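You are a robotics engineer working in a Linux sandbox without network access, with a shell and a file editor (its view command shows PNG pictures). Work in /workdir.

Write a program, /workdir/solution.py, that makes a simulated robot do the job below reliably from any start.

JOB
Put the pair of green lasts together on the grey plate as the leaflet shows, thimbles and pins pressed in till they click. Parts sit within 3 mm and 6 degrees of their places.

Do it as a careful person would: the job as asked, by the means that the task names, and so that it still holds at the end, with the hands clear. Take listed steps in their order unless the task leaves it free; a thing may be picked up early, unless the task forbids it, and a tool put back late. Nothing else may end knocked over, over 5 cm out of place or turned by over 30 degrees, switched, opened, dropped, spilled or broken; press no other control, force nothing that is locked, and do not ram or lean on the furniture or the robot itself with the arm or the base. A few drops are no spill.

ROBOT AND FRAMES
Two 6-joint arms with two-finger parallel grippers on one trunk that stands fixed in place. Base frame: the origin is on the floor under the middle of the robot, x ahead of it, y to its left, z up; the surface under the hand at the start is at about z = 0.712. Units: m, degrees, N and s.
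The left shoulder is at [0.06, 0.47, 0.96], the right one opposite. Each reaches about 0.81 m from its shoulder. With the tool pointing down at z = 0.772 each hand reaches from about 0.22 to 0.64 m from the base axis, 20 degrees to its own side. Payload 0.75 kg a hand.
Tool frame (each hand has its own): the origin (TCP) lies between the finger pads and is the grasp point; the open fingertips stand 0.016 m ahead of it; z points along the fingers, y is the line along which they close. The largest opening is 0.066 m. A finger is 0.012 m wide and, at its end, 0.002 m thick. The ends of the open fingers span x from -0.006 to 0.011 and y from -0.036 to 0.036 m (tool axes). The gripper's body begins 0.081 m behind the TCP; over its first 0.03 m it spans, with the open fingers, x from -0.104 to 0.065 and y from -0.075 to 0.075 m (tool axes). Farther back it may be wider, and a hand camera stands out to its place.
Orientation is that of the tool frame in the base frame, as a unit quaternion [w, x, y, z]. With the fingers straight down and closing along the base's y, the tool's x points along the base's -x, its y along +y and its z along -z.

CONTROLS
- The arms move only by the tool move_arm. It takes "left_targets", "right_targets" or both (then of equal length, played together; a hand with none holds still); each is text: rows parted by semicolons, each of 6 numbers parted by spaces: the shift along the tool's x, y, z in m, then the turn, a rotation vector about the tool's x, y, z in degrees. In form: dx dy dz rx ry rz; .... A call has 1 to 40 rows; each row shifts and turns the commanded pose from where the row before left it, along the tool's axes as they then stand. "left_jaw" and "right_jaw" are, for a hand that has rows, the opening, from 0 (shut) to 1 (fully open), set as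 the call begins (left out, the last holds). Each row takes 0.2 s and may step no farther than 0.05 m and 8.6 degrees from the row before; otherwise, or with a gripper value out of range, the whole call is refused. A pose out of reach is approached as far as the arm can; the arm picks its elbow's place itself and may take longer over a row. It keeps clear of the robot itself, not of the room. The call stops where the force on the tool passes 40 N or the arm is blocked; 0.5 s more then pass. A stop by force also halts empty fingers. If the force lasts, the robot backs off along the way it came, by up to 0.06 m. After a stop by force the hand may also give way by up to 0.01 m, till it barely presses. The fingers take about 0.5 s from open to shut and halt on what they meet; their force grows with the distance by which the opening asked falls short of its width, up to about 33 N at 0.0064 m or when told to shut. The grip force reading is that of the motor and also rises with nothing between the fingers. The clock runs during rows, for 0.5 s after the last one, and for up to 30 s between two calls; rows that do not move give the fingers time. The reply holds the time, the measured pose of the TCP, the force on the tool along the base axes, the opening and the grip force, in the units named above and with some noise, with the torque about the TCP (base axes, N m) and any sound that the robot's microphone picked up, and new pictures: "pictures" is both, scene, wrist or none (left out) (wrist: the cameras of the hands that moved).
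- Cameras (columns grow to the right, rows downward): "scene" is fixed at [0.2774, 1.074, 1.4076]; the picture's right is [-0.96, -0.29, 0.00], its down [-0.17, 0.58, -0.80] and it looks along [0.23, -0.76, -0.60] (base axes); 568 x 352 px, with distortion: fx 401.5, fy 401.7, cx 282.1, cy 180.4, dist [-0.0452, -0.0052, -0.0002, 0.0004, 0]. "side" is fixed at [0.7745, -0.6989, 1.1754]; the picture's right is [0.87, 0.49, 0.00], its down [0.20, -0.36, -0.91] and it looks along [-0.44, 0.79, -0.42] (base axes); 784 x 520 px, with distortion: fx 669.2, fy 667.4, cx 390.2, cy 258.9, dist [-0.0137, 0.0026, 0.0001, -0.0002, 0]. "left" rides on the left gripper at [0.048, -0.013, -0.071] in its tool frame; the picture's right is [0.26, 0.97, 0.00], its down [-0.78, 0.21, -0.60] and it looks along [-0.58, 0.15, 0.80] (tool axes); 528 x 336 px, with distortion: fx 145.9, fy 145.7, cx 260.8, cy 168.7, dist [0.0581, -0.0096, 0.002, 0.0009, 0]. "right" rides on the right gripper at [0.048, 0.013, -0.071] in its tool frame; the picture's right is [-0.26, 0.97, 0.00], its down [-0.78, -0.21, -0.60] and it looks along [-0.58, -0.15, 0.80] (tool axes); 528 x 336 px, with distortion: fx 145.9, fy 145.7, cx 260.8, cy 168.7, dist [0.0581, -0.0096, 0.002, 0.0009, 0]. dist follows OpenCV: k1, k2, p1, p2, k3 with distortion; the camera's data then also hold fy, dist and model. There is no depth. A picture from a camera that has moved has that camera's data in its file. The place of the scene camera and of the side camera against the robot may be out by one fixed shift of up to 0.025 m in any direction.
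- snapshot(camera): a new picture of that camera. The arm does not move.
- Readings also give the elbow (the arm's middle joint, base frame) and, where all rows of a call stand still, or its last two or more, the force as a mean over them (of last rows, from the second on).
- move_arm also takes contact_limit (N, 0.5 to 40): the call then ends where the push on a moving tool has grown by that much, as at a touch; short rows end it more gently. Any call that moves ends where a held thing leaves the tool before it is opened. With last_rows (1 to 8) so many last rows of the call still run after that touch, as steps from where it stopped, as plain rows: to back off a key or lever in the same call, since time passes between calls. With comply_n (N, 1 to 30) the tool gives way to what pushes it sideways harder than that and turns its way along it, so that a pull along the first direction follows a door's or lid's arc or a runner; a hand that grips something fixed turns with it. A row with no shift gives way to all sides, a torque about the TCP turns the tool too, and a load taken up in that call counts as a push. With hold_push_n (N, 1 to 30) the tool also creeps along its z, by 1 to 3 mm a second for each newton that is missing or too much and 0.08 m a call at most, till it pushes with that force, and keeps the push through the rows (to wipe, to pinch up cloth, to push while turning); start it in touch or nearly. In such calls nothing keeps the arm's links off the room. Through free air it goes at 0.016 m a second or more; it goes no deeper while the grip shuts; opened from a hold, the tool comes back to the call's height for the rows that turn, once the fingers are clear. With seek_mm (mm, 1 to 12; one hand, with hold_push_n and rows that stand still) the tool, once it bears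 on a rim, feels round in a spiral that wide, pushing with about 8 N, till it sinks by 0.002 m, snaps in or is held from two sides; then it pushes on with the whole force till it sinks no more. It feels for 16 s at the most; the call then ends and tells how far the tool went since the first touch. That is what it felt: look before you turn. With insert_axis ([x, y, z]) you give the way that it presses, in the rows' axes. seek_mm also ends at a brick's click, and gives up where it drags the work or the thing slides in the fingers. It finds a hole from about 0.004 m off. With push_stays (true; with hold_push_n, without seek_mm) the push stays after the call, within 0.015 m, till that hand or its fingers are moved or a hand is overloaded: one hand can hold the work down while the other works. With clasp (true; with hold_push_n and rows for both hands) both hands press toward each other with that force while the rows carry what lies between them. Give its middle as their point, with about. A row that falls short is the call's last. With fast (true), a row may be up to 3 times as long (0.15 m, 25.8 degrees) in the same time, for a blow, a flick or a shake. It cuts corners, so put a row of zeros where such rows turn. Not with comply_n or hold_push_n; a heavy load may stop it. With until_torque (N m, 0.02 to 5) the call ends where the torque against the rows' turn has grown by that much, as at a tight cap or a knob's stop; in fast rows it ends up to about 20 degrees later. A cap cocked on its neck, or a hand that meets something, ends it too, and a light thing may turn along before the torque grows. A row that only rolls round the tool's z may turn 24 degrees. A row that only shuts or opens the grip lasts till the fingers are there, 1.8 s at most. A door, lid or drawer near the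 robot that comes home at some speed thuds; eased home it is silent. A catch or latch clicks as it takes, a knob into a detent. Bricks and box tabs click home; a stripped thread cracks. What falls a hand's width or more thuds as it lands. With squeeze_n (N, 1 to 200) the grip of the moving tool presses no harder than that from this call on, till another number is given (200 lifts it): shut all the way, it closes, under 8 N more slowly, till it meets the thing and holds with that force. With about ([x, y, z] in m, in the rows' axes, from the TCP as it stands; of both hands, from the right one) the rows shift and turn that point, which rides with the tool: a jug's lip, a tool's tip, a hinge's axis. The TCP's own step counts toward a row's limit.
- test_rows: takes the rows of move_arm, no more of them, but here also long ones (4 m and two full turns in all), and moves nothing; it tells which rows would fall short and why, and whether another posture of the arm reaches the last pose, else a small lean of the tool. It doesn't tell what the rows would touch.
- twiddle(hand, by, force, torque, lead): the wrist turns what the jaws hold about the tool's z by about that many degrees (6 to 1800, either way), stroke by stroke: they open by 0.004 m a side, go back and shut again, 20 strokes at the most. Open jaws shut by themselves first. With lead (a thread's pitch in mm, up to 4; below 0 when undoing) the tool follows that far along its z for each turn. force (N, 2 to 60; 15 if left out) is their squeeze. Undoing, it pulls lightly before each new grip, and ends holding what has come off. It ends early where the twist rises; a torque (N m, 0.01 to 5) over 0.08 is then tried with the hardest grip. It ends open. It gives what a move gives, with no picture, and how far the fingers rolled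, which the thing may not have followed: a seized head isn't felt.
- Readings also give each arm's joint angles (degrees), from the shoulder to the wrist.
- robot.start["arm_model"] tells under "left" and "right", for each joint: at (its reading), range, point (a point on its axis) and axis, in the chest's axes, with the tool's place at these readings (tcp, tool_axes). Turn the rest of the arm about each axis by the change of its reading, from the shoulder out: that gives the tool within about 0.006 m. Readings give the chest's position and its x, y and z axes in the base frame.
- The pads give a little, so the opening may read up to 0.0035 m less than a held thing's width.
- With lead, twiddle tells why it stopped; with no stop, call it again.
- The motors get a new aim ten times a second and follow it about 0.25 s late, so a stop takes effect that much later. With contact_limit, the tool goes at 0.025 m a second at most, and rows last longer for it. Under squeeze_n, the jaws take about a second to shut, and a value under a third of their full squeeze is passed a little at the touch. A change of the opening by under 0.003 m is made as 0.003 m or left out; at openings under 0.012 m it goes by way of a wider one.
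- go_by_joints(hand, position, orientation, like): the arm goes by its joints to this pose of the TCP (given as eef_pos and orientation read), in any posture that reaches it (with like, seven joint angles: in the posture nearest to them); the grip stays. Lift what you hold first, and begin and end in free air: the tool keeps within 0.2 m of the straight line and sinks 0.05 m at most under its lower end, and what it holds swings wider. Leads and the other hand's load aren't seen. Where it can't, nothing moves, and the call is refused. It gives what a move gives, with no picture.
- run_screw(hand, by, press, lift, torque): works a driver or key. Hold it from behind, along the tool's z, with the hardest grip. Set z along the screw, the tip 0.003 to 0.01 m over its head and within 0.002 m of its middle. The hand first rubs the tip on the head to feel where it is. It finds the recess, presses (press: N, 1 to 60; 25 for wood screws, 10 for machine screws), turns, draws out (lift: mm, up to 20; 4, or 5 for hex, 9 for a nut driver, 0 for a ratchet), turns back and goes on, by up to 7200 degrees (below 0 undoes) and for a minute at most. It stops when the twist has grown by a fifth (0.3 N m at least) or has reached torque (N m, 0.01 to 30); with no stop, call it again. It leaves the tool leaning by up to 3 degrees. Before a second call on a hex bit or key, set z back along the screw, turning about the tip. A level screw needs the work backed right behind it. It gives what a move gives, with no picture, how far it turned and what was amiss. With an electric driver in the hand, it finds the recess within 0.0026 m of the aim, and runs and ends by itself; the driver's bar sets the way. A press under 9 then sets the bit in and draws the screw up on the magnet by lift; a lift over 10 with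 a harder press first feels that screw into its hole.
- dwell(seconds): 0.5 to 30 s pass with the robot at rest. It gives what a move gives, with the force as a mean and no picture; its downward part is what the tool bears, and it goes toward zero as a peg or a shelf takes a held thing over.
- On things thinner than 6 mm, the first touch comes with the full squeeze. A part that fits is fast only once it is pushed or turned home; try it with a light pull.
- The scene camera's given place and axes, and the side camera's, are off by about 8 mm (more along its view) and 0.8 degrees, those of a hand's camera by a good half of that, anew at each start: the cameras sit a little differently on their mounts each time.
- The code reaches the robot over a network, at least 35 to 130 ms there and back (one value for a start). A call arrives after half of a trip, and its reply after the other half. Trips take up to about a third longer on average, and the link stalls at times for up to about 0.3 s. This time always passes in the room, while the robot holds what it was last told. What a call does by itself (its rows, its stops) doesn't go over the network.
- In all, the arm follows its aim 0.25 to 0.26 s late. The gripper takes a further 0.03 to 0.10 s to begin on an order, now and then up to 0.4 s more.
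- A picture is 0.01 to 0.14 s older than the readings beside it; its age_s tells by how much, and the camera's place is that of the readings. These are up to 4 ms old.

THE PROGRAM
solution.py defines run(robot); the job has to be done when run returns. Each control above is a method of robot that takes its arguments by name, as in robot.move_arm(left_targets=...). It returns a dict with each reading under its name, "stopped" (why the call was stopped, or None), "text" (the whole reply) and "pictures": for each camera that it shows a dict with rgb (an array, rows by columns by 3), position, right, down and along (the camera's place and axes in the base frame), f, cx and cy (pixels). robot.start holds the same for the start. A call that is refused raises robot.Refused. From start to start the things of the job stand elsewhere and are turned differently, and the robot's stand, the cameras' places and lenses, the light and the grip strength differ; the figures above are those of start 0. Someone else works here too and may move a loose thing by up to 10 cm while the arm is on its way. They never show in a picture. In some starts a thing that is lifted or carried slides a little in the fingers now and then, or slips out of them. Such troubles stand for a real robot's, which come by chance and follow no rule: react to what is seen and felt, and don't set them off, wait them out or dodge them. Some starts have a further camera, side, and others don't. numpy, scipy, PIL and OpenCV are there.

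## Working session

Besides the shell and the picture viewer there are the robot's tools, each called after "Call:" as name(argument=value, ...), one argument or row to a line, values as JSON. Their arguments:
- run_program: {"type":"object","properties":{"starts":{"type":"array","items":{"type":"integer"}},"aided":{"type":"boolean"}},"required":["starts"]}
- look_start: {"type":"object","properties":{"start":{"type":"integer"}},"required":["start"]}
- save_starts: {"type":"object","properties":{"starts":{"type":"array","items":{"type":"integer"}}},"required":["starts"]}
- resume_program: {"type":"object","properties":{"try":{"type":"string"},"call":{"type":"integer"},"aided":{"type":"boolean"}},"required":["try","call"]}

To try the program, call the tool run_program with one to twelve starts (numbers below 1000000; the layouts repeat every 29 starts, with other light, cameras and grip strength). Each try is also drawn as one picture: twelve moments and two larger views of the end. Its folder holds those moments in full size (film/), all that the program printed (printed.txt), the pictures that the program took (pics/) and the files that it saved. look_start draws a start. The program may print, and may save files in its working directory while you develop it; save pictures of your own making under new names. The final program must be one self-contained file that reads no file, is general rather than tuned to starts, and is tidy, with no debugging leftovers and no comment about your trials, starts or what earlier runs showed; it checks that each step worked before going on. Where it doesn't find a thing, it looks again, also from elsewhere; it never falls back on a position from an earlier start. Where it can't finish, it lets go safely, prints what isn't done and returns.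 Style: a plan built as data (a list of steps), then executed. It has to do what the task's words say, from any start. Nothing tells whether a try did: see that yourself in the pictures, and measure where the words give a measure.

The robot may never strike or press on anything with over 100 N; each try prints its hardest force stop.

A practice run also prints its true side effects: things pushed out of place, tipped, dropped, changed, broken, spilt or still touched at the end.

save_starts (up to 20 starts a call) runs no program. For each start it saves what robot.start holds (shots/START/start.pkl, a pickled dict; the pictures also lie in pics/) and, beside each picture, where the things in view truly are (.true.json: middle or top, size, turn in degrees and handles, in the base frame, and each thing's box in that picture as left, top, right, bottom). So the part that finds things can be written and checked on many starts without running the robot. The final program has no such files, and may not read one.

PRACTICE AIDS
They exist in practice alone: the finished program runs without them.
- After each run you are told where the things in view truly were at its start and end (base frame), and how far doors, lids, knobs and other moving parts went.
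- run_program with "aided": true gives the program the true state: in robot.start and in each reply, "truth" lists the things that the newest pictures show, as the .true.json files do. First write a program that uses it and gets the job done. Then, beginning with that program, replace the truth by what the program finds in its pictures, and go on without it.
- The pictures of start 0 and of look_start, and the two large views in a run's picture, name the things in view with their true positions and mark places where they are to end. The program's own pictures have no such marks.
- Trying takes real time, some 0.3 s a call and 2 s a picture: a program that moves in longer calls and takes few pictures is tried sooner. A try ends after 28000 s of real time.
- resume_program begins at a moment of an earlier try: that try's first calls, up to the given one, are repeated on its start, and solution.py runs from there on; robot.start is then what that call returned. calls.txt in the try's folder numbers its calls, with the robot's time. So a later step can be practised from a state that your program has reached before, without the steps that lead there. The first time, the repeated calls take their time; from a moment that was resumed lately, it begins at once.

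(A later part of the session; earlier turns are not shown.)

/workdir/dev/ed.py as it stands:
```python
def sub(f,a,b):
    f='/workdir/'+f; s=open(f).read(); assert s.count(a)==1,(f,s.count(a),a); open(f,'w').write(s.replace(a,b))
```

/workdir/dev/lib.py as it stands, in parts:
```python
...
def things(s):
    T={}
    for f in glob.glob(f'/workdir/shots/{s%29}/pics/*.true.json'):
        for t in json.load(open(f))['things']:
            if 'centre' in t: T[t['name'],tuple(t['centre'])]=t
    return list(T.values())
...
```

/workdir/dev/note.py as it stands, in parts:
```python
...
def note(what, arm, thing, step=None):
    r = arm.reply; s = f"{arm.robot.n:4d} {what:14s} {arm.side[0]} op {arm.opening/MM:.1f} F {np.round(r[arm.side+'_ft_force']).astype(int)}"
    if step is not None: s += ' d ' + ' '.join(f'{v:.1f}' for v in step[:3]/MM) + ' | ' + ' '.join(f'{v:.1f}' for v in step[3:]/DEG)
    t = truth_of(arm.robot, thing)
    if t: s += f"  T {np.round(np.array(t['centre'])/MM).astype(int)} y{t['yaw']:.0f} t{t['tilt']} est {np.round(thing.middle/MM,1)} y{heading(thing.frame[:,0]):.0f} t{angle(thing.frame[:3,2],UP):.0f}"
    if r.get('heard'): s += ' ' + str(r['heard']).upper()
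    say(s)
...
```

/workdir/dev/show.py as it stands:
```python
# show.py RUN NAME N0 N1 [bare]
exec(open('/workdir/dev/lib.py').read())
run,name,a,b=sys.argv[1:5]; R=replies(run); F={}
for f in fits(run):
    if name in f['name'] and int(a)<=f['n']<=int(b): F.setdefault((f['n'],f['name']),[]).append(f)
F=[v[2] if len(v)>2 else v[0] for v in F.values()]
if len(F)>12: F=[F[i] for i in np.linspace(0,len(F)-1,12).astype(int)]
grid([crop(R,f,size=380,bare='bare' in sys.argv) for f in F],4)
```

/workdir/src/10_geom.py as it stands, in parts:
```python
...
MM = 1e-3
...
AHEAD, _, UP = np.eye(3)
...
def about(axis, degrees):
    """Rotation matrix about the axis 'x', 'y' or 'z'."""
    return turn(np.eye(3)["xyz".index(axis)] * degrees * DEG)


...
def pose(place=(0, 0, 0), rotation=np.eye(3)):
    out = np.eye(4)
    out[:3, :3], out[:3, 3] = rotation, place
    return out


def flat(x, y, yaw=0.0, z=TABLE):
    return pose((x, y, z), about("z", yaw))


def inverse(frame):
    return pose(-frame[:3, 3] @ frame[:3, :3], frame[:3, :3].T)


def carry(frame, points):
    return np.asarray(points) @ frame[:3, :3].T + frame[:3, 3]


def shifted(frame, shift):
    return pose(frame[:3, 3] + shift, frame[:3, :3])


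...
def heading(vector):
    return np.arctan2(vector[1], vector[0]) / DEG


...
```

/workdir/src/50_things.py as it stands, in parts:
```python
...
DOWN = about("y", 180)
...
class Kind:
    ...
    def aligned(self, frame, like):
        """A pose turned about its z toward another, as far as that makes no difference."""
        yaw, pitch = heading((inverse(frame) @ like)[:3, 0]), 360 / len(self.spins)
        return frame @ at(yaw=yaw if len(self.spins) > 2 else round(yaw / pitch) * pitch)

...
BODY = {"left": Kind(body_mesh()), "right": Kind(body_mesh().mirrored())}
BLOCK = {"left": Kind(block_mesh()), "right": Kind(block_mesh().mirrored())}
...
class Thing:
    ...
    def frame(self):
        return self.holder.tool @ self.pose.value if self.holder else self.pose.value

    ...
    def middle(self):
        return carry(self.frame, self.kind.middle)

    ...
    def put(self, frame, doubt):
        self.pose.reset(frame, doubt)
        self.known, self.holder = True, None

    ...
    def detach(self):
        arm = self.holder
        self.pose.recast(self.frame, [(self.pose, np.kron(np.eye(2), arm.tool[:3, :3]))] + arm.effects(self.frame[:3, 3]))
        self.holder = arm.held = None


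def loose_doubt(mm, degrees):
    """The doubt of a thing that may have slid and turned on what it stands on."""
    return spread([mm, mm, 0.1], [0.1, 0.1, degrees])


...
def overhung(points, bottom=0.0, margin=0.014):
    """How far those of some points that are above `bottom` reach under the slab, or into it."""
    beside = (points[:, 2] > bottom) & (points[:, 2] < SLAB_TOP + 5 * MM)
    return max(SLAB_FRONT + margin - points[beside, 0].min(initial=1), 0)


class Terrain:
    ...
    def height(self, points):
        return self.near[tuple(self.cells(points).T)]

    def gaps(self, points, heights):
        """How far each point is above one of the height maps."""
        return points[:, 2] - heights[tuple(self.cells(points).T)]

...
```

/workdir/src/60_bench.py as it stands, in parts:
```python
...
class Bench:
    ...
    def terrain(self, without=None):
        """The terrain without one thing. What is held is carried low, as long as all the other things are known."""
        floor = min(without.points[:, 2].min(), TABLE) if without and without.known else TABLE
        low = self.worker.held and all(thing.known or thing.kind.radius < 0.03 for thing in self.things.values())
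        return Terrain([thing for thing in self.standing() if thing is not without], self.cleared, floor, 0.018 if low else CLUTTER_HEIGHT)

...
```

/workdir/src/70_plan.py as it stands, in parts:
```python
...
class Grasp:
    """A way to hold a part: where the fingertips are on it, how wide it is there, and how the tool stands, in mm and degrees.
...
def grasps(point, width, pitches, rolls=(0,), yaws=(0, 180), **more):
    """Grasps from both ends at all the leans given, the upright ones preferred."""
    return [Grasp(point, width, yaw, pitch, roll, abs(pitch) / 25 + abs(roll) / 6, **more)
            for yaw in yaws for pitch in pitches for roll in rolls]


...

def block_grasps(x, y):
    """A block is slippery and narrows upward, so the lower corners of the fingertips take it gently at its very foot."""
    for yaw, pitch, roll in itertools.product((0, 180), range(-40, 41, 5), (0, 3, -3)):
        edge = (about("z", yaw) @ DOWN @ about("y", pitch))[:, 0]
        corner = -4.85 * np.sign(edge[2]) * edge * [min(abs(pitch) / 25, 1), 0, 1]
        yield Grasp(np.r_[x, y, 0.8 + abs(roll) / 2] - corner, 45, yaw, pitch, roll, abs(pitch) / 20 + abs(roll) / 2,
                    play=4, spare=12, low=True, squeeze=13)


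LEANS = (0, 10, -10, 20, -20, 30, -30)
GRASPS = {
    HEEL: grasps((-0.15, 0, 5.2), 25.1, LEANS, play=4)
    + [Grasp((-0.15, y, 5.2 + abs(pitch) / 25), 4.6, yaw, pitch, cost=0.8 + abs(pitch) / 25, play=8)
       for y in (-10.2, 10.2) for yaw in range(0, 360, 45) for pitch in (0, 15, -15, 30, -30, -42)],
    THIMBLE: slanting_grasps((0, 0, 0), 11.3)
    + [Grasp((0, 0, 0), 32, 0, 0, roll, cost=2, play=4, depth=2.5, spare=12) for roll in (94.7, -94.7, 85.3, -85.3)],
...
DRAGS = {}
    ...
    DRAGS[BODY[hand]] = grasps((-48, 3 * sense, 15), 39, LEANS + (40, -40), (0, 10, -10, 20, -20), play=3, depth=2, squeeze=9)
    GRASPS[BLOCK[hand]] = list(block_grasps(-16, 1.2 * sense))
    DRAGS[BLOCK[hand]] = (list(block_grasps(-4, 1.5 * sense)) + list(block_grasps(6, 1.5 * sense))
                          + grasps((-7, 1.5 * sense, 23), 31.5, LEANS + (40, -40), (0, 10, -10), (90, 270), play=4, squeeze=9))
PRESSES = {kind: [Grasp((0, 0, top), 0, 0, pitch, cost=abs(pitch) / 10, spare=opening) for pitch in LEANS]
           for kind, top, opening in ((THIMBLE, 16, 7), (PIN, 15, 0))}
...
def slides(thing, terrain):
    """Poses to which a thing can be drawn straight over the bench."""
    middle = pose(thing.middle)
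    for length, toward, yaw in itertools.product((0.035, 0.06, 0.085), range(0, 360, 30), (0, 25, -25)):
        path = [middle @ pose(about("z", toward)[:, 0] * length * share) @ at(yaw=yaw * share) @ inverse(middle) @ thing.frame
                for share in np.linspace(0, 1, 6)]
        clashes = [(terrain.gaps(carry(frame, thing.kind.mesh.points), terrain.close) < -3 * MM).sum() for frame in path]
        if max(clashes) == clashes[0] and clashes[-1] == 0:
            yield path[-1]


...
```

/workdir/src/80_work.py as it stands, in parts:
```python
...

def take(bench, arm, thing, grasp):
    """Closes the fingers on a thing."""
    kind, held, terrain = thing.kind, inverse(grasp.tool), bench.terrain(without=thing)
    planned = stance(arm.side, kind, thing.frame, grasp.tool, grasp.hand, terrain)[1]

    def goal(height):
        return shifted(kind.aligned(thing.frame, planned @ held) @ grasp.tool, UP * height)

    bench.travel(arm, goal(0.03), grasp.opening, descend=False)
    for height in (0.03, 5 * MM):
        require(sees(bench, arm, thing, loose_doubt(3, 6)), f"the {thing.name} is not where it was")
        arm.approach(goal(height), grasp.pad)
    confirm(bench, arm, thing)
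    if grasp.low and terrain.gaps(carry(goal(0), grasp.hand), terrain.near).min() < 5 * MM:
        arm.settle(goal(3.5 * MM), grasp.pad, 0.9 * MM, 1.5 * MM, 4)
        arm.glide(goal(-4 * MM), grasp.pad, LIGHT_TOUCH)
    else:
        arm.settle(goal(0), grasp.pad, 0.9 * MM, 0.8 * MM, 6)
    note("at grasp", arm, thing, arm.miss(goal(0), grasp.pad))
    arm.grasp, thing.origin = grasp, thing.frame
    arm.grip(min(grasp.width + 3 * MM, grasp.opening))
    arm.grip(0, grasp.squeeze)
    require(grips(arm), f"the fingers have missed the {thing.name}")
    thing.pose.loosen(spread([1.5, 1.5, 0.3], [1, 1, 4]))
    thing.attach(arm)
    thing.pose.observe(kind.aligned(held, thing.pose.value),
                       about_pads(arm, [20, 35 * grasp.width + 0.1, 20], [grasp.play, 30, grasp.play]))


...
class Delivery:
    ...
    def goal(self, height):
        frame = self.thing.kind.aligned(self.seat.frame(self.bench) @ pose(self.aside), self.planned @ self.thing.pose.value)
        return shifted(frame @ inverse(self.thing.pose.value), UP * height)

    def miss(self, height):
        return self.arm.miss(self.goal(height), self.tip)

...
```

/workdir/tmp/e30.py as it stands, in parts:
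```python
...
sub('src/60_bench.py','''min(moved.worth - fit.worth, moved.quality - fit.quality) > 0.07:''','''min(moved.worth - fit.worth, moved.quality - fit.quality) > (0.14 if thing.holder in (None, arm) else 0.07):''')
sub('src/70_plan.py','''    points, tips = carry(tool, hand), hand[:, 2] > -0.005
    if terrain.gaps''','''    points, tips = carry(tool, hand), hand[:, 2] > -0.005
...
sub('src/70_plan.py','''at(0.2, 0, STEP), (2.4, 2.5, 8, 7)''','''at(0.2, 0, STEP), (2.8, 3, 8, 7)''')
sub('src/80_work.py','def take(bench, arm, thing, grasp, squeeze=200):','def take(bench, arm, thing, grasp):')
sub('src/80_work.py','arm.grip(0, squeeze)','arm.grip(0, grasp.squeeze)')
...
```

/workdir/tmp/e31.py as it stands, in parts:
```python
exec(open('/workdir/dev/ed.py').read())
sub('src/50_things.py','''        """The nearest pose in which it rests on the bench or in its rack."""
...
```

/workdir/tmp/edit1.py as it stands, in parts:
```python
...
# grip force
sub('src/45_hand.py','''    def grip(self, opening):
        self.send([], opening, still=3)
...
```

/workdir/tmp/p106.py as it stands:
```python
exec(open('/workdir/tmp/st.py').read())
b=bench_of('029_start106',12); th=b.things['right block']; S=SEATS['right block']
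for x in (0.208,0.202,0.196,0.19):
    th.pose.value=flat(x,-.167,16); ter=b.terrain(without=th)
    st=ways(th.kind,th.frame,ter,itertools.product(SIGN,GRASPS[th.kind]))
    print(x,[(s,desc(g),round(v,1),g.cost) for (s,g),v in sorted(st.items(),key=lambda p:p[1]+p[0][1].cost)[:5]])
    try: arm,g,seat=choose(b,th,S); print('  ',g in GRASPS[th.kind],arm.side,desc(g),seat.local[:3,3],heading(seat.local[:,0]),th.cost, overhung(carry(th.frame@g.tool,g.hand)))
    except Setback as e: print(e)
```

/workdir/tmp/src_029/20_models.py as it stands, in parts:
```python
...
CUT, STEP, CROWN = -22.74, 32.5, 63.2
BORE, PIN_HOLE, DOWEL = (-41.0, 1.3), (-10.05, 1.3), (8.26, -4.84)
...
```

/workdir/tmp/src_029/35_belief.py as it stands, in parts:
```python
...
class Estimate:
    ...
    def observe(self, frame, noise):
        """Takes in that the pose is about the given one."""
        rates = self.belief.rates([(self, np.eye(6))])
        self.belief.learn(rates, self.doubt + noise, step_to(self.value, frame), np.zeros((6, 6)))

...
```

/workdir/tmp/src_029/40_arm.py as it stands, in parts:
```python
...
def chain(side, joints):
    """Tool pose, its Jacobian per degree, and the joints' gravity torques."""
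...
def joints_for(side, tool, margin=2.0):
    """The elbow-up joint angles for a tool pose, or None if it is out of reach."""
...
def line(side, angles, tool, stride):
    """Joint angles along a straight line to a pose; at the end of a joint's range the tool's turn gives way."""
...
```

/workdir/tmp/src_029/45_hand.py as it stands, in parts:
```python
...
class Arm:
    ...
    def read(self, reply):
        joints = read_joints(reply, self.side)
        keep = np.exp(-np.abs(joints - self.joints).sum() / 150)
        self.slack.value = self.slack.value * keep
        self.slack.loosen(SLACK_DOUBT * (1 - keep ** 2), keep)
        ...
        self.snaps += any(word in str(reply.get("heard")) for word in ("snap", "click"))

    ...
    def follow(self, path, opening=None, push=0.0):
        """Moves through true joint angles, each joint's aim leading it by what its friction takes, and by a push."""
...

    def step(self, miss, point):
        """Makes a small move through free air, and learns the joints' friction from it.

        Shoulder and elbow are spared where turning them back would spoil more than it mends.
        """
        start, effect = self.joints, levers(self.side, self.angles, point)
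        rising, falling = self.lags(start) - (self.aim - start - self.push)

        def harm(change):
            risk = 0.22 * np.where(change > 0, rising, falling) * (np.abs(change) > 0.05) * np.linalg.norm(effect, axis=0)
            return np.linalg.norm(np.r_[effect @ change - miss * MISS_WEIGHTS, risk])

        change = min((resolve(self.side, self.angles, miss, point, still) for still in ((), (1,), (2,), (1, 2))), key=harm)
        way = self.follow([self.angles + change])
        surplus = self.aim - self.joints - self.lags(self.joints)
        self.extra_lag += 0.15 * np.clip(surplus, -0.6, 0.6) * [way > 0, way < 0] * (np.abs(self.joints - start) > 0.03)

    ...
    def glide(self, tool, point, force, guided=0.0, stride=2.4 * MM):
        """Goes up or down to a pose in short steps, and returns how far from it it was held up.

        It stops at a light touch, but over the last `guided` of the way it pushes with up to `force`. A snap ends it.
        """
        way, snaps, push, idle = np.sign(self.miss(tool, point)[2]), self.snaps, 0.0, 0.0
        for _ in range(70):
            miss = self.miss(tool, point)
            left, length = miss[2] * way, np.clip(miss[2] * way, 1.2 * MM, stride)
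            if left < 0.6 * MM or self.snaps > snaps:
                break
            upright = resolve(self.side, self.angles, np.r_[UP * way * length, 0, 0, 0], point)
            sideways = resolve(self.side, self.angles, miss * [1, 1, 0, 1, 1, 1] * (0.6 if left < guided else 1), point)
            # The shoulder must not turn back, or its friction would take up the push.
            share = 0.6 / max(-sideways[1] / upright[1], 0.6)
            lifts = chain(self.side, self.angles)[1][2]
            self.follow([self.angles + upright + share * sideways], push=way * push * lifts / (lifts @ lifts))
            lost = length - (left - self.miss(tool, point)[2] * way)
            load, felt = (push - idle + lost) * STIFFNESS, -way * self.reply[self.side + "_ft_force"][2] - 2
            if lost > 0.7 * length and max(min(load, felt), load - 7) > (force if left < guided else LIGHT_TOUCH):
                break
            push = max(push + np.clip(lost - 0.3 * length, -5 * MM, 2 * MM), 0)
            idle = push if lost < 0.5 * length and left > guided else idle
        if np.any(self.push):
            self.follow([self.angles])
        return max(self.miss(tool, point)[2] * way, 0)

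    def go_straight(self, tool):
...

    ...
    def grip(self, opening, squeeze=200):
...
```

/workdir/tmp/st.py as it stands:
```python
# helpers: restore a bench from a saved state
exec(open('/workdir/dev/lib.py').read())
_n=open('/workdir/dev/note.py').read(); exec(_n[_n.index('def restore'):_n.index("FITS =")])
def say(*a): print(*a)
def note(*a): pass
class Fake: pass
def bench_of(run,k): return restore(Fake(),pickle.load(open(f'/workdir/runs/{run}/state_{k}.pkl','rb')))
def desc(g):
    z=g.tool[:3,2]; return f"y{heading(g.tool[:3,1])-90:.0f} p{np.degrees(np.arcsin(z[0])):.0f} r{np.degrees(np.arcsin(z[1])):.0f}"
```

```bash
cd /workdir; cat > tmp/p106b.py <<'E'
exec(open('/workdir/tmp/st.py').read())
b=bench_of('029_start106',12); th=b.things['right block']; th.pose.value=flat(0.202,-.167,16); ter=b.terrain(without=th)
print({n:np.round(t.middle*1e3).astype(int).tolist()+[round(heading(t.frame[:,0]))] for n,t in b.things.items() if n in('rack','right pin','left pin','plate')})
for g in GRASPS[th.kind]:
    if desc(g).endswith('r0') or desc(g).endswith('r-0'):
        tool=th.frame@g.tool; P=carry(tool,g.hand); tips=g.hand[:,2]>-0.005; j=joints_for('right',tool,4)
        lean=np.degrees(np.arcsin(tool[0,2]))
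        if lean<-14: print(desc(g),None if j is None else j.round(),joints_for('right',shifted(tool,UP*.05),0) is not None,'oh %.1f %.1f %.1f'%(overhung(P,0.755,.005)*1e3,overhung(P,0.79,.005)*1e3,overhung(P)*1e3),'gap %.1f %.1f'%(ter.gaps(P[tips],ter.near).min()*1e3,ter.gaps(P[~tips],ter.close).min()*1e3))
E
OMP_NUM_THREADS=1 python3 tmp/p106b.py
```

```text
{'plate': [304, 66, 727, -1], 'rack': [302, -229, 723, -1], 'left pin': [280, -229, 747, -3], 'right pin': [324, -229, 746, -2]}
y0 p-15 r0 [ 60.  32. 117.  15.  42.  31.] True oh 43.6 43.6 52.6 gap 0.8 9.4
y0 p-20 r0 [ 58.  35. 114.  18.  48.  28.] True oh 35.9 35.9 44.9 gap 0.8 7.4
y0 p-25 r0 [ 56.  37. 111.  20.  53.  25.] True oh 28.0 28.0 37.0 gap 0.8 9.4
y0 p-30 r0 [ 55.  40. 107.  21.  59.  23.] True oh 19.0 19.0 28.0 gap 0.8 -5.6
y0 p-35 r0 [ 53.  43. 104.  23.  64.  22.] True oh 9.8 9.8 23.1 gap 0.8 -19.6
y0 p-40 r0 [ 52.  46. 100.  24.  70.  21.] True oh 0.7 0.7 22.6 gap 0.8 -25.5
y-180 p-40 r0 [  53.   44.  102.   24.   70. -159.] True oh 2.5 2.2 22.6 gap 0.8 -20.8
y-180 p-35 r0 [  54.   41.  105.   23.   64. -158.] True oh 9.1 9.1 23.1 gap 0.8 -7.0
y-180 p-30 r0 [  56.   39.  109.   22.   58. -156.] True oh 16.0 16.0 25.0 gap 0.8 5.5
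y-180 p-25 r0 [  57.   36.  112.   20.   53. -154.] True oh 22.9 22.9 31.9 gap 0.8 7.5
y-180 p-20 r0 [  59.   34.  116.   18.   47. -152.] True oh 28.9 28.9 37.9 gap 0.8 9.3
y-180 p-15 r0 [  61.   32.  119.   16.   42. -148.] True oh 38.6 38.6 47.6 gap 0.8 10.8
```

```bash
cd /workdir; cat > tmp/e32.py <<'E'
exec(open('/workdir/dev/ed.py').read())
sub('src/70_plan.py','''def block_grasps(x, y):
    """A block is slippery and narrows upward, so the lower corners of the fingertips take it gently at its very foot."""
    for yaw, pitch, roll in itertools.product((0, 180), range(-40, 41, 5), (0, 3, -3)):
        edge = (about("z", yaw) @ DOWN @ about("y", pitch))[:, 0]
        corner = -4.85 * np.sign(edge[2]) * edge * [min(abs(pitch) / 25, 1), 0, 1]
        yield Grasp(np.r_[x, y, 0.8 + abs(roll) / 2] - corner, 45, yaw, pitch, roll, abs(pitch) / 20 + abs(roll) / 2,
                    play=4, spare=12, low=True, squeeze=13)
''','''def corner(yaw, pitch):
    """Where a leaning fingertip is lowest, in mm from its middle."""
    edge = (about("z", yaw) @ DOWN @ about("y", pitch))[:, 0]
    return -4.85 * np.sign(edge[2]) * edge * np.r_[[min(abs(pitch) / 25, 1)] * 2, 1]


def block_grasps(sense):
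    """A block is slippery and narrows upward, so the lower corners of the fingertips take it gently at its very foot."""
    return [Grasp([-16, 1.2 * sense, 0.8 + abs(roll) / 2] - corner(yaw, pitch), 45, yaw, pitch, roll, abs(pitch) / 20 + abs(roll) / 2,
                  play=4, spare=12, low=True, squeeze=13)
            for yaw, pitch, roll in itertools.product((0, 180), range(-40, 41, 5), (0, 3, -3))]


def block_hooks(sense):
    """The corner of the shut fingertips in a block's pin hole."""
    return [Grasp([PIN_HOLE[0], PIN_HOLE[1] * sense, CROWN - STEP - 1.5] - corner(yaw, pitch), 0, yaw, pitch, spare=0, low=True)
            for yaw, pitch in itertools.product(range(0, 360, 15), (28, -28, 40, -40))]
''')
sub('src/70_plan.py','''    GRASPS[BLOCK[hand]] = list(block_grasps(-16, 1.2 * sense))
    DRAGS[BLOCK[hand]] = (list(block_grasps(-4, 1.5 * sense)) + list(block_grasps(6, 1.5 * sense))
                          + grasps((-7, 1.5 * sense, 23), 31.5, LEANS + (40, -40), (0, 10, -10), (90, 270), play=4, squeeze=9))
''','''    GRASPS[BLOCK[hand]], DRAGS[BLOCK[hand]] = block_grasps(sense), block_hooks(sense)
''')
sub('src/70_plan.py','''    middle = pose(thing.middle)
    for length, toward, yaw in itertools.product((0.035, 0.06, 0.085), range(0, 360, 30), (0, 25, -25)):''','''    middle, yaws = pose(thing.middle), (0, 25, -25) if thing.kind in BODY.values() else (0,)
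    for length, toward, yaw in itertools.product((0.035, 0.06, 0.085), range(0, 360, 30), yaws):''')
sub('src/80_work.py','''def take(bench, arm, thing, grasp):
    """Closes the fingers on a thing."""''','''def reach(bench, arm, thing, grasp):
    """Brings the fingers to where they are to hold a thing."""''')
sub('src/80_work.py','''    if grasp.low and terrain.gaps(carry(goal(0), grasp.hand), terrain.near).min() < 5 * MM:''','''    if grasp.low and (not grasp.width or terrain.gaps(carry(goal(0), grasp.hand), terrain.near).min() < 5 * MM):''')
sub('src/80_work.py','''    note("at grasp", arm, thing, arm.miss(goal(0), grasp.pad))
    arm.grasp, thing.origin = grasp, thing.frame
''','''    note("at grasp", arm, thing, arm.miss(goal(0), grasp.pad))


def take(bench, arm, thing, grasp):
    """Closes the fingers on a thing."""
    reach(bench, arm, thing, grasp)
    arm.grasp, thing.origin = grasp, thing.frame
''')
sub('src/80_work.py','''    thing.pose.observe(kind.aligned(held, thing.pose.value),''','''    thing.pose.observe(thing.kind.aligned(inverse(grasp.tool), thing.pose.value),''')
sub('src/80_work.py','''    take(bench, arm, thing, grasp)
    with contextlib.suppress(Setback):
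        arm.go_straight(spot @ inverse(thing.frame) @ arm.tool)
    thing.detach()
    thing.put(spot, loose_doubt(10, 20))
''','''    reach(bench, arm, thing, grasp)
    with contextlib.suppress(Setback):
        arm.grip(0, grasp.squeeze)
        path = line(arm.side, arm.angles, spot @ inverse(thing.frame) @ arm.tool, 0.008)
        arm.follow(path, push=arm.pressing(0 if grasp.width else -3.5 * MM))
    note("dragged", arm, thing)
    thing.put(spot, loose_doubt(10, 20))
''')
sub('src/45_hand.py','''            lifts = chain(self.side, self.angles)[1][2]
            self.follow([self.angles + upright + share * sideways], push=way * push * lifts / (lifts @ lifts))
''','''            self.follow([self.angles + upright + share * sideways], push=self.pressing(way * push))
''')
sub('src/45_hand.py','''    def step(self, miss, point):''','''    def pressing(self, height):
        """The lead of the joints that presses the tool straight up or down, as if to move it by a height."""
        lifts = chain(self.side, self.angles)[1][2]
        return height * lifts / (lifts @ lifts)

    def step(self, miss, point):''')
E
python3 tmp/e32.py; python3 dev/lint.py; OMP_NUM_THREADS=1 python3 tmp/p106.py | cut -c1-250; python3 dev/mks.py 029_start106:12:1 029_start91:11:2 029_start88:13:2 029_start89:12:1; python3 dev/build.py dev/rec.py dev/note.py dev/state.py dev/m1.py
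```

```text
undefined STATES in run
unused ['opening', 'os', 'run', 'sys', 'time', 'top']
unread attribute trust
unread attribute share
unread attribute line
longest line 296
0.208 []
   False right y0 p-40 r0 [ 0.26 -0.14  0.71] 16.0 3.3217098594962 0.0030073926519330885
0.202 []
   False right y0 p-40 r0 [ 0.25 -0.14  0.71] 16.0 3.6772631425519915 0.009007392651933066
0.196 []
   False right y-15 p-38 r10 [ 0.27 -0.12  0.71] 16.0 3.05320186200467 0.014745872127286591
0.19 []
there is no way to move the right block
029_start106 call 775
029_start91 call 466
029_start88 call 638
029_start89 call 535
2170 lines
```

Call:
resume_program(
  try="029_start106",
  call=775,
  aided=true,
)

```text
start 106: the program ran to its end; ended at 1974 s after 124 calls; force stops 0; side effects: none; picture: runs/030_start106/film.png
truly, at the start (base frame, m): heel plate middle [0.372, 0.283, 0.718], turned -16.0 degrees; left last body middle [0.259, 0.213, 0.743], turned 180.0 degrees; left instep block middle [0.266, 0.294, 0.727], turned 4.0 degrees; heel plate middle [0.213, -0.294, 0.718], turned -66.0 degrees; right last body middle [0.323, -0.075, 0.744], turned -2.0 degrees; right instep block middle [0.212, -0.161, 0.727], turned 17.0 degrees; pair tie middle [0.271, 0.381, 0.734], turned 1.0 degrees; steel thimble middle [0.349, -0.323, 0.719], turned 113.0 degrees; brass pin middle [0.282, -0.225, 0.745], turned -90.0 degrees; steel thimble middle [0.378, -0.27, 0.719], turned -158.0 degrees; brass pin middle [0.326, -0.225, 0.745], turned -90.0 degrees; right shoe last middle [0.536, 0.231, 0.749], turned 3.0 degrees; left shoe last middle [0.54, 0.139, 0.749], turned -3.0 degrees; tie rest middle [0.271, 0.381, 0.723], turned 1.0 degrees; pairing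 plate middle [0.304, 0.07, 0.727], turned -90.0 degrees; right shoe last middle [0.257, 0.453, 0.748], turned -2.0 degrees
truly, at the end (base frame, m): heel plate middle [0.254, 0.112, 0.729], turned -1.0 degrees; left last body middle [0.304, 0.111, 0.756], turned -1.0 degrees; left instep block middle [0.314, 0.112, 0.772], turned 1.0 degrees; heel plate middle [0.253, 0.026, 0.728], turned 0.0 degrees; right last body middle [0.304, 0.026, 0.756], turned -1.0 degrees; right instep block middle [0.212, -0.161, 0.727], turned 17.0 degrees; pair tie middle [0.271, 0.381, 0.734], turned 1.0 degrees; steel thimble middle [0.263, 0.026, 0.774], turned -74.0 degrees; brass pin middle [0.282, -0.225, 0.745], turned -90.0 degrees; steel thimble middle [0.264, 0.112, 0.776], turned -58.0 degrees; brass pin middle [0.326, -0.225, 0.745], turned -90.0 degrees; heel strap middle [0.206, 0.454, 0.765], turned to 0.0 degrees (shut 0.0, open 150.0); right shoe last middle [0.257, 0.453, 0.748], turned -2.0 degrees; tie rest middle [0.271, 0.381, 0.723], turned 1.0 degrees; right lasted sandal middle [0.257, 0.451, 0.747], turned -2.0 degrees; heel strap middle [0.206, 0.535, 0.765], turned to 0.0 degrees (shut 0.0, open 150.0)
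truly, parts that move: heel strap turns from 0 (shut) to 150 (open) degrees: 0 at the start, 0 to 0 on the way, 0 at the end; heel strap turns from 0 (shut) to 150 (open) degrees: 0 at the start, 0 to 0 on the way, 0 at the end; heel strap turns from 0 (shut) to 150 (open) degrees: 0 at the start, 0 to 0 on the way, 0 at the end
To fit the right block: the right block is not where it was
To fit the right block: the right block is not where it was
To fit the right block: the right block is not where it was
To fit the right block: the right block is not where it was
To fit the right block: the right block is not where it was
To fit the right block: the right block is not where it was
To fit the right block: the right block is not where it was
To fit the right block: the right block is not where it was
To fit the right block: the right block is not where it was
To fit the right block: the right block is not where it was
To fit the right block: the right block is not where it was
To fit the right block: the right block is not where it was
Not done: fit the right block
```

Call:
resume_program(
  try="029_start91",
  call=466,
  aided=true,
)

```text
start 91: the program ran to its end; ended at 1091 s after 94 calls; force stops 0; side effects: none; picture: runs/031_start91/film.png
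truly, at the start (base frame, m): heel plate middle [0.37, 0.257, 0.718], turned -9.0 degrees; left last body middle [0.301, 0.176, 0.744], turned 4.0 degrees; left instep block middle [0.295, 0.276, 0.727], turned 18.0 degrees; heel plate middle [0.265, -0.109, 0.718], turned 165.0 degrees; right last body middle [0.389, -0.143, 0.743], turned -1.0 degrees; right instep block middle [0.424, -0.38, 0.727], turned -14.0 degrees; pair tie middle [0.415, 0.331, 0.734], turned 0.0 degrees; steel thimble middle [0.251, -0.21, 0.719], turned 169.0 degrees; brass pin middle [0.332, -0.275, 0.745], turned -90.0 degrees; steel thimble middle [0.35, -0.219, 0.719], turned 159.0 degrees; brass pin middle [0.376, -0.275, 0.745], turned -90.0 degrees; pin rack middle [0.354, -0.275, 0.723], turned -90.0 degrees; pairing plate middle [0.354, 0.02, 0.727], turned -90.0 degrees; right insole middle [0.58, -0.23, 0.72], turned 0.0 degrees; sandal upper middle [0.59, -0.07, 0.723], its own corners [[0.538, -0.157, 0.719], [0.665, -0.119, 0.719], [0.665, -0.021, 0.719], [0.523, 0.017, 0.719]], 100% lying open; tie rest middle [0.415, 0.331, 0.723], turned 0.0 degrees
truly, at the end (base frame, m): heel plate middle [0.303, 0.063, 0.728], turned 1.0 degrees; left last body middle [0.354, 0.062, 0.756], turned 1.0 degrees; left instep block middle [0.363, 0.063, 0.771], turned 1.0 degrees; heel plate middle [0.303, -0.024, 0.728], turned -1.0 degrees; right last body middle [0.353, -0.024, 0.756], turned -1.0 degrees; right instep block middle [0.362, -0.025, 0.771], turned -2.0 degrees; pair tie middle [0.415, 0.331, 0.734], turned 0.0 degrees; steel thimble middle [0.313, 0.062, 0.774], turned -52.0 degrees; brass pin middle [0.332, -0.275, 0.745], turned -90.0 degrees; steel thimble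 middle [0.312, -0.024, 0.774], turned -77.0 degrees; brass pin middle [0.376, -0.275, 0.745], turned -90.0 degrees; heel strap middle [0.256, 0.404, 0.765], turned to 0.0 degrees (shut 0.0, open 150.0); right shoe last middle [0.307, 0.403, 0.748], turned -2.0 degrees; heel strap middle [0.256, 0.485, 0.765], turned to 0.0 degrees (shut 0.0, open 150.0); right lasted sandal middle [0.307, 0.401, 0.747], turned -2.0 degrees; left shoe last middle [0.307, 0.484, 0.748], turned 0.0 degrees
truly, parts that move: heel strap turns from 0 (shut) to 150 (open) degrees: 0 at the start, 0 to 0 on the way, 0 at the end; heel strap turns from 0 (shut) to 150 (open) degrees: 0 at the start, 0 to 0 on the way, 0 at the end; heel strap turns from 0 (shut) to 150 (open) degrees: 0 at the start, 0 to 0 on the way, 0 at the end
```

Call:
resume_program(
  try="029_start88",
  call=638,
  aided=true,
)

```text
start 88: the program ran to its end; ended at 1350 s after 81 calls; force stops 0; side effects: none; picture: runs/032_start88/film.png
truly, at the start (base frame, m): heel plate middle [0.416, 0.197, 0.718], turned 13.0 degrees; left last body middle [0.306, 0.177, 0.744], turned 3.0 degrees; left instep block middle [0.304, 0.252, 0.727], turned 0.0 degrees; heel plate middle [0.242, -0.218, 0.718], turned -160.0 degrees; right last body middle [0.375, -0.129, 0.744], turned 6.0 degrees; right instep block middle [0.324, -0.213, 0.727], turned 1.0 degrees; pair tie middle [0.373, 0.32, 0.734], turned -7.0 degrees; steel thimble middle [0.267, -0.339, 0.719], turned 91.0 degrees; brass pin middle [0.332, -0.275, 0.745], turned -90.0 degrees; steel thimble middle [0.243, -0.124, 0.719], turned -148.0 degrees; brass pin middle [0.376, -0.275, 0.745], turned -90.0 degrees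; pairing plate middle [0.354, 0.02, 0.727], turned -90.0 degrees; tie rest middle [0.373, 0.32, 0.723], turned -7.0 degrees; pin rack middle [0.354, -0.275, 0.723], turned -90.0 degrees; heel strap middle [0.256, 0.404, 0.765], turned to 0.0 degrees (shut 0.0, open 150.0); right shoe last middle [0.585, 0.181, 0.749], turned 3.0 degrees
truly, at the end (base frame, m): heel plate middle [0.304, 0.062, 0.728], turned 0.0 degrees; left last body middle [0.354, 0.062, 0.755], turned 1.0 degrees; left instep block middle [0.363, 0.062, 0.771], turned 1.0 degrees; heel plate middle [0.303, -0.024, 0.728], turned 0.0 degrees; right last body middle [0.354, -0.024, 0.756], turned -1.0 degrees; right instep block middle [0.362, -0.025, 0.771], turned -1.0 degrees; pair tie middle [0.373, 0.32, 0.734], turned -7.0 degrees; steel thimble middle [0.313, -0.024, 0.774], turned -21.0 degrees; brass pin middle [0.332, -0.275, 0.745], turned -90.0 degrees; steel thimble middle [0.314, 0.062, 0.774], turned -144.0 degrees; brass pin middle [0.345, 0.062, 0.772], turned 74.0 degrees; heel strap middle [0.256, 0.404, 0.765], turned to 0.0 degrees (shut 0.0, open 150.0); right shoe last middle [0.307, 0.403, 0.748], turned -2.0 degrees; heel strap middle [0.256, 0.485, 0.765], turned to 0.0 degrees (shut 0.0, open 150.0); right lasted sandal middle [0.307, 0.401, 0.747], turned -2.0 degrees; left shoe last middle [0.307, 0.484, 0.748], turned 0.0 degrees
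truly, parts that move: heel strap turns from 0 (shut) to 150 (open) degrees: 0 at the start, 0 to 0 on the way, 0 at the end; heel strap turns from 0 (shut) to 150 (open) degrees: 0 at the start, 0 to 0 on the way, 0 at the end; heel strap turns from 0 (shut) to 150 (open) degrees: 0 at the start, 0 to 0 on the way, 0 at the end
```

```bash
cd /workdir; head -8 runs/030_start106/notes.txt | cut -c1-170; grep -E "lifted|down|hover|grasp" runs/031_start91/notes.txt | cut -c1-160; python3 dev/show.py 030_start106 "right block" 775 790
```

```text
     inspect right block mark 0.75 at [ 202. -165.  712.]
 782 == right block cost 3.5 relay r op 65.7 F [2 1 3]  T [ 212 -161  727] y17 t0 est [ 209.1 -165.   727.3] y16 t0
!!!! the right block is not where it was
     inspect right block mark 0.75 at [ 202. -166.  712.]
 792 == right block cost 3.6 relay r op 66.0 F [1 0 4]  T [ 212 -161  727] y17 t0 est [ 209.  -165.5  727.4] y16 t0
!!!! the right block is not where it was
     inspect right block mark 0.75 at [ 202. -166.  712.]
 802 == right block cost 3.6 relay r op 65.7 F [1 2 3]  T [ 212 -161  727] y17 t0 est [ 208.9 -165.8  727.4] y15 t0
 484 at grasp       l op 57.1 F [ 1  1 20] d -1.4 0.4 0.2 | 0.1 0.1 -0.5  T [295 276 727] y18 t0 est [290.3 276.7 727.3] y18 t0
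 489 lifted         l op 44.5 F [ 4 -3 -5] d 1.2 0.4 0.1 | -0.0 0.1 0.4  T [295 275 747] y18 t0 est [290.1 276.4 747.1] y18 t1
 496 hover [1]      l op 44.5 F [-6  7  1] d -3.2 0.3 -2.2 | -0.2 -0.1 0.1  T [366  63 786] y1 t0 est [362.2  64.4 786.7] y1 t0
 499 hover [1]      l op 44.5 F [-6  8  1] d -0.1 0.1 0.1 | -1.1 -0.8 0.3  T [363  63 784] y1 t1 est [359.4  64.4 784.5] y1 t1
 503 down           l op 44.5 F [ 2 -1  3] d 0.0 -0.6 0.4 | -0.9 -0.3 0.2  T [363  63 772] y1 t1 est [359.1  65.2 771.7] y1 t0
 529 at grasp       r op 57.1 F [-5 -1 22] d -0.3 0.3 -0.5 | -0.2 0.2 0.2  T [ 424 -380  727] y-14 t0 est [ 421.1 -379.6  727.3] y-14 t0
 534 lifted         r op 44.9 F [ 4  1 -5] d -0.2 0.1 0.2 | 0.1 0.2 -1.4  T [ 423 -380  747] y-13 t0 est [ 420.4 -379.3  747.4] y-12 t0
 542 hover [1]      r op 44.9 F [-4 -7  1] d -3.8 -0.1 -0.7 | 0.9 0.0 -0.3  T [366 -24 786] y-1 t1 est [362.5 -23.6 785.6] y-0 t1
 544 hover [1]      r op 44.5 F [-2 -4  0] d -0.2 0.5 -0.5 | 1.4 -0.6 -0.1  T [363 -24 786] y-1 t1 est [359.  -24.  785.6] y-1 t2
 549 down           r op 44.5 F [1 2 2] d 0.5 1.7 0.5 | 1.1 -1.0 0.3  T [362 -25 772] y-2 t1 est [358.3 -25.2 772. ] y-1 t1Traceback (most recent call last):
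  File "/workdir/dev/show.py", line 8, in <module>
    grid([crop(R,f,size=380,bare='bare' in sys.argv) for f in F],4)
    ~~~~^^^^^^^^^^^^^^^^^^^^^^^^^^^^^^^^^^^^^^^^^^^^^^^^^^^^^^^^^^^
  File "<string>", line 100, in grid
IndexError: list index out of range
```

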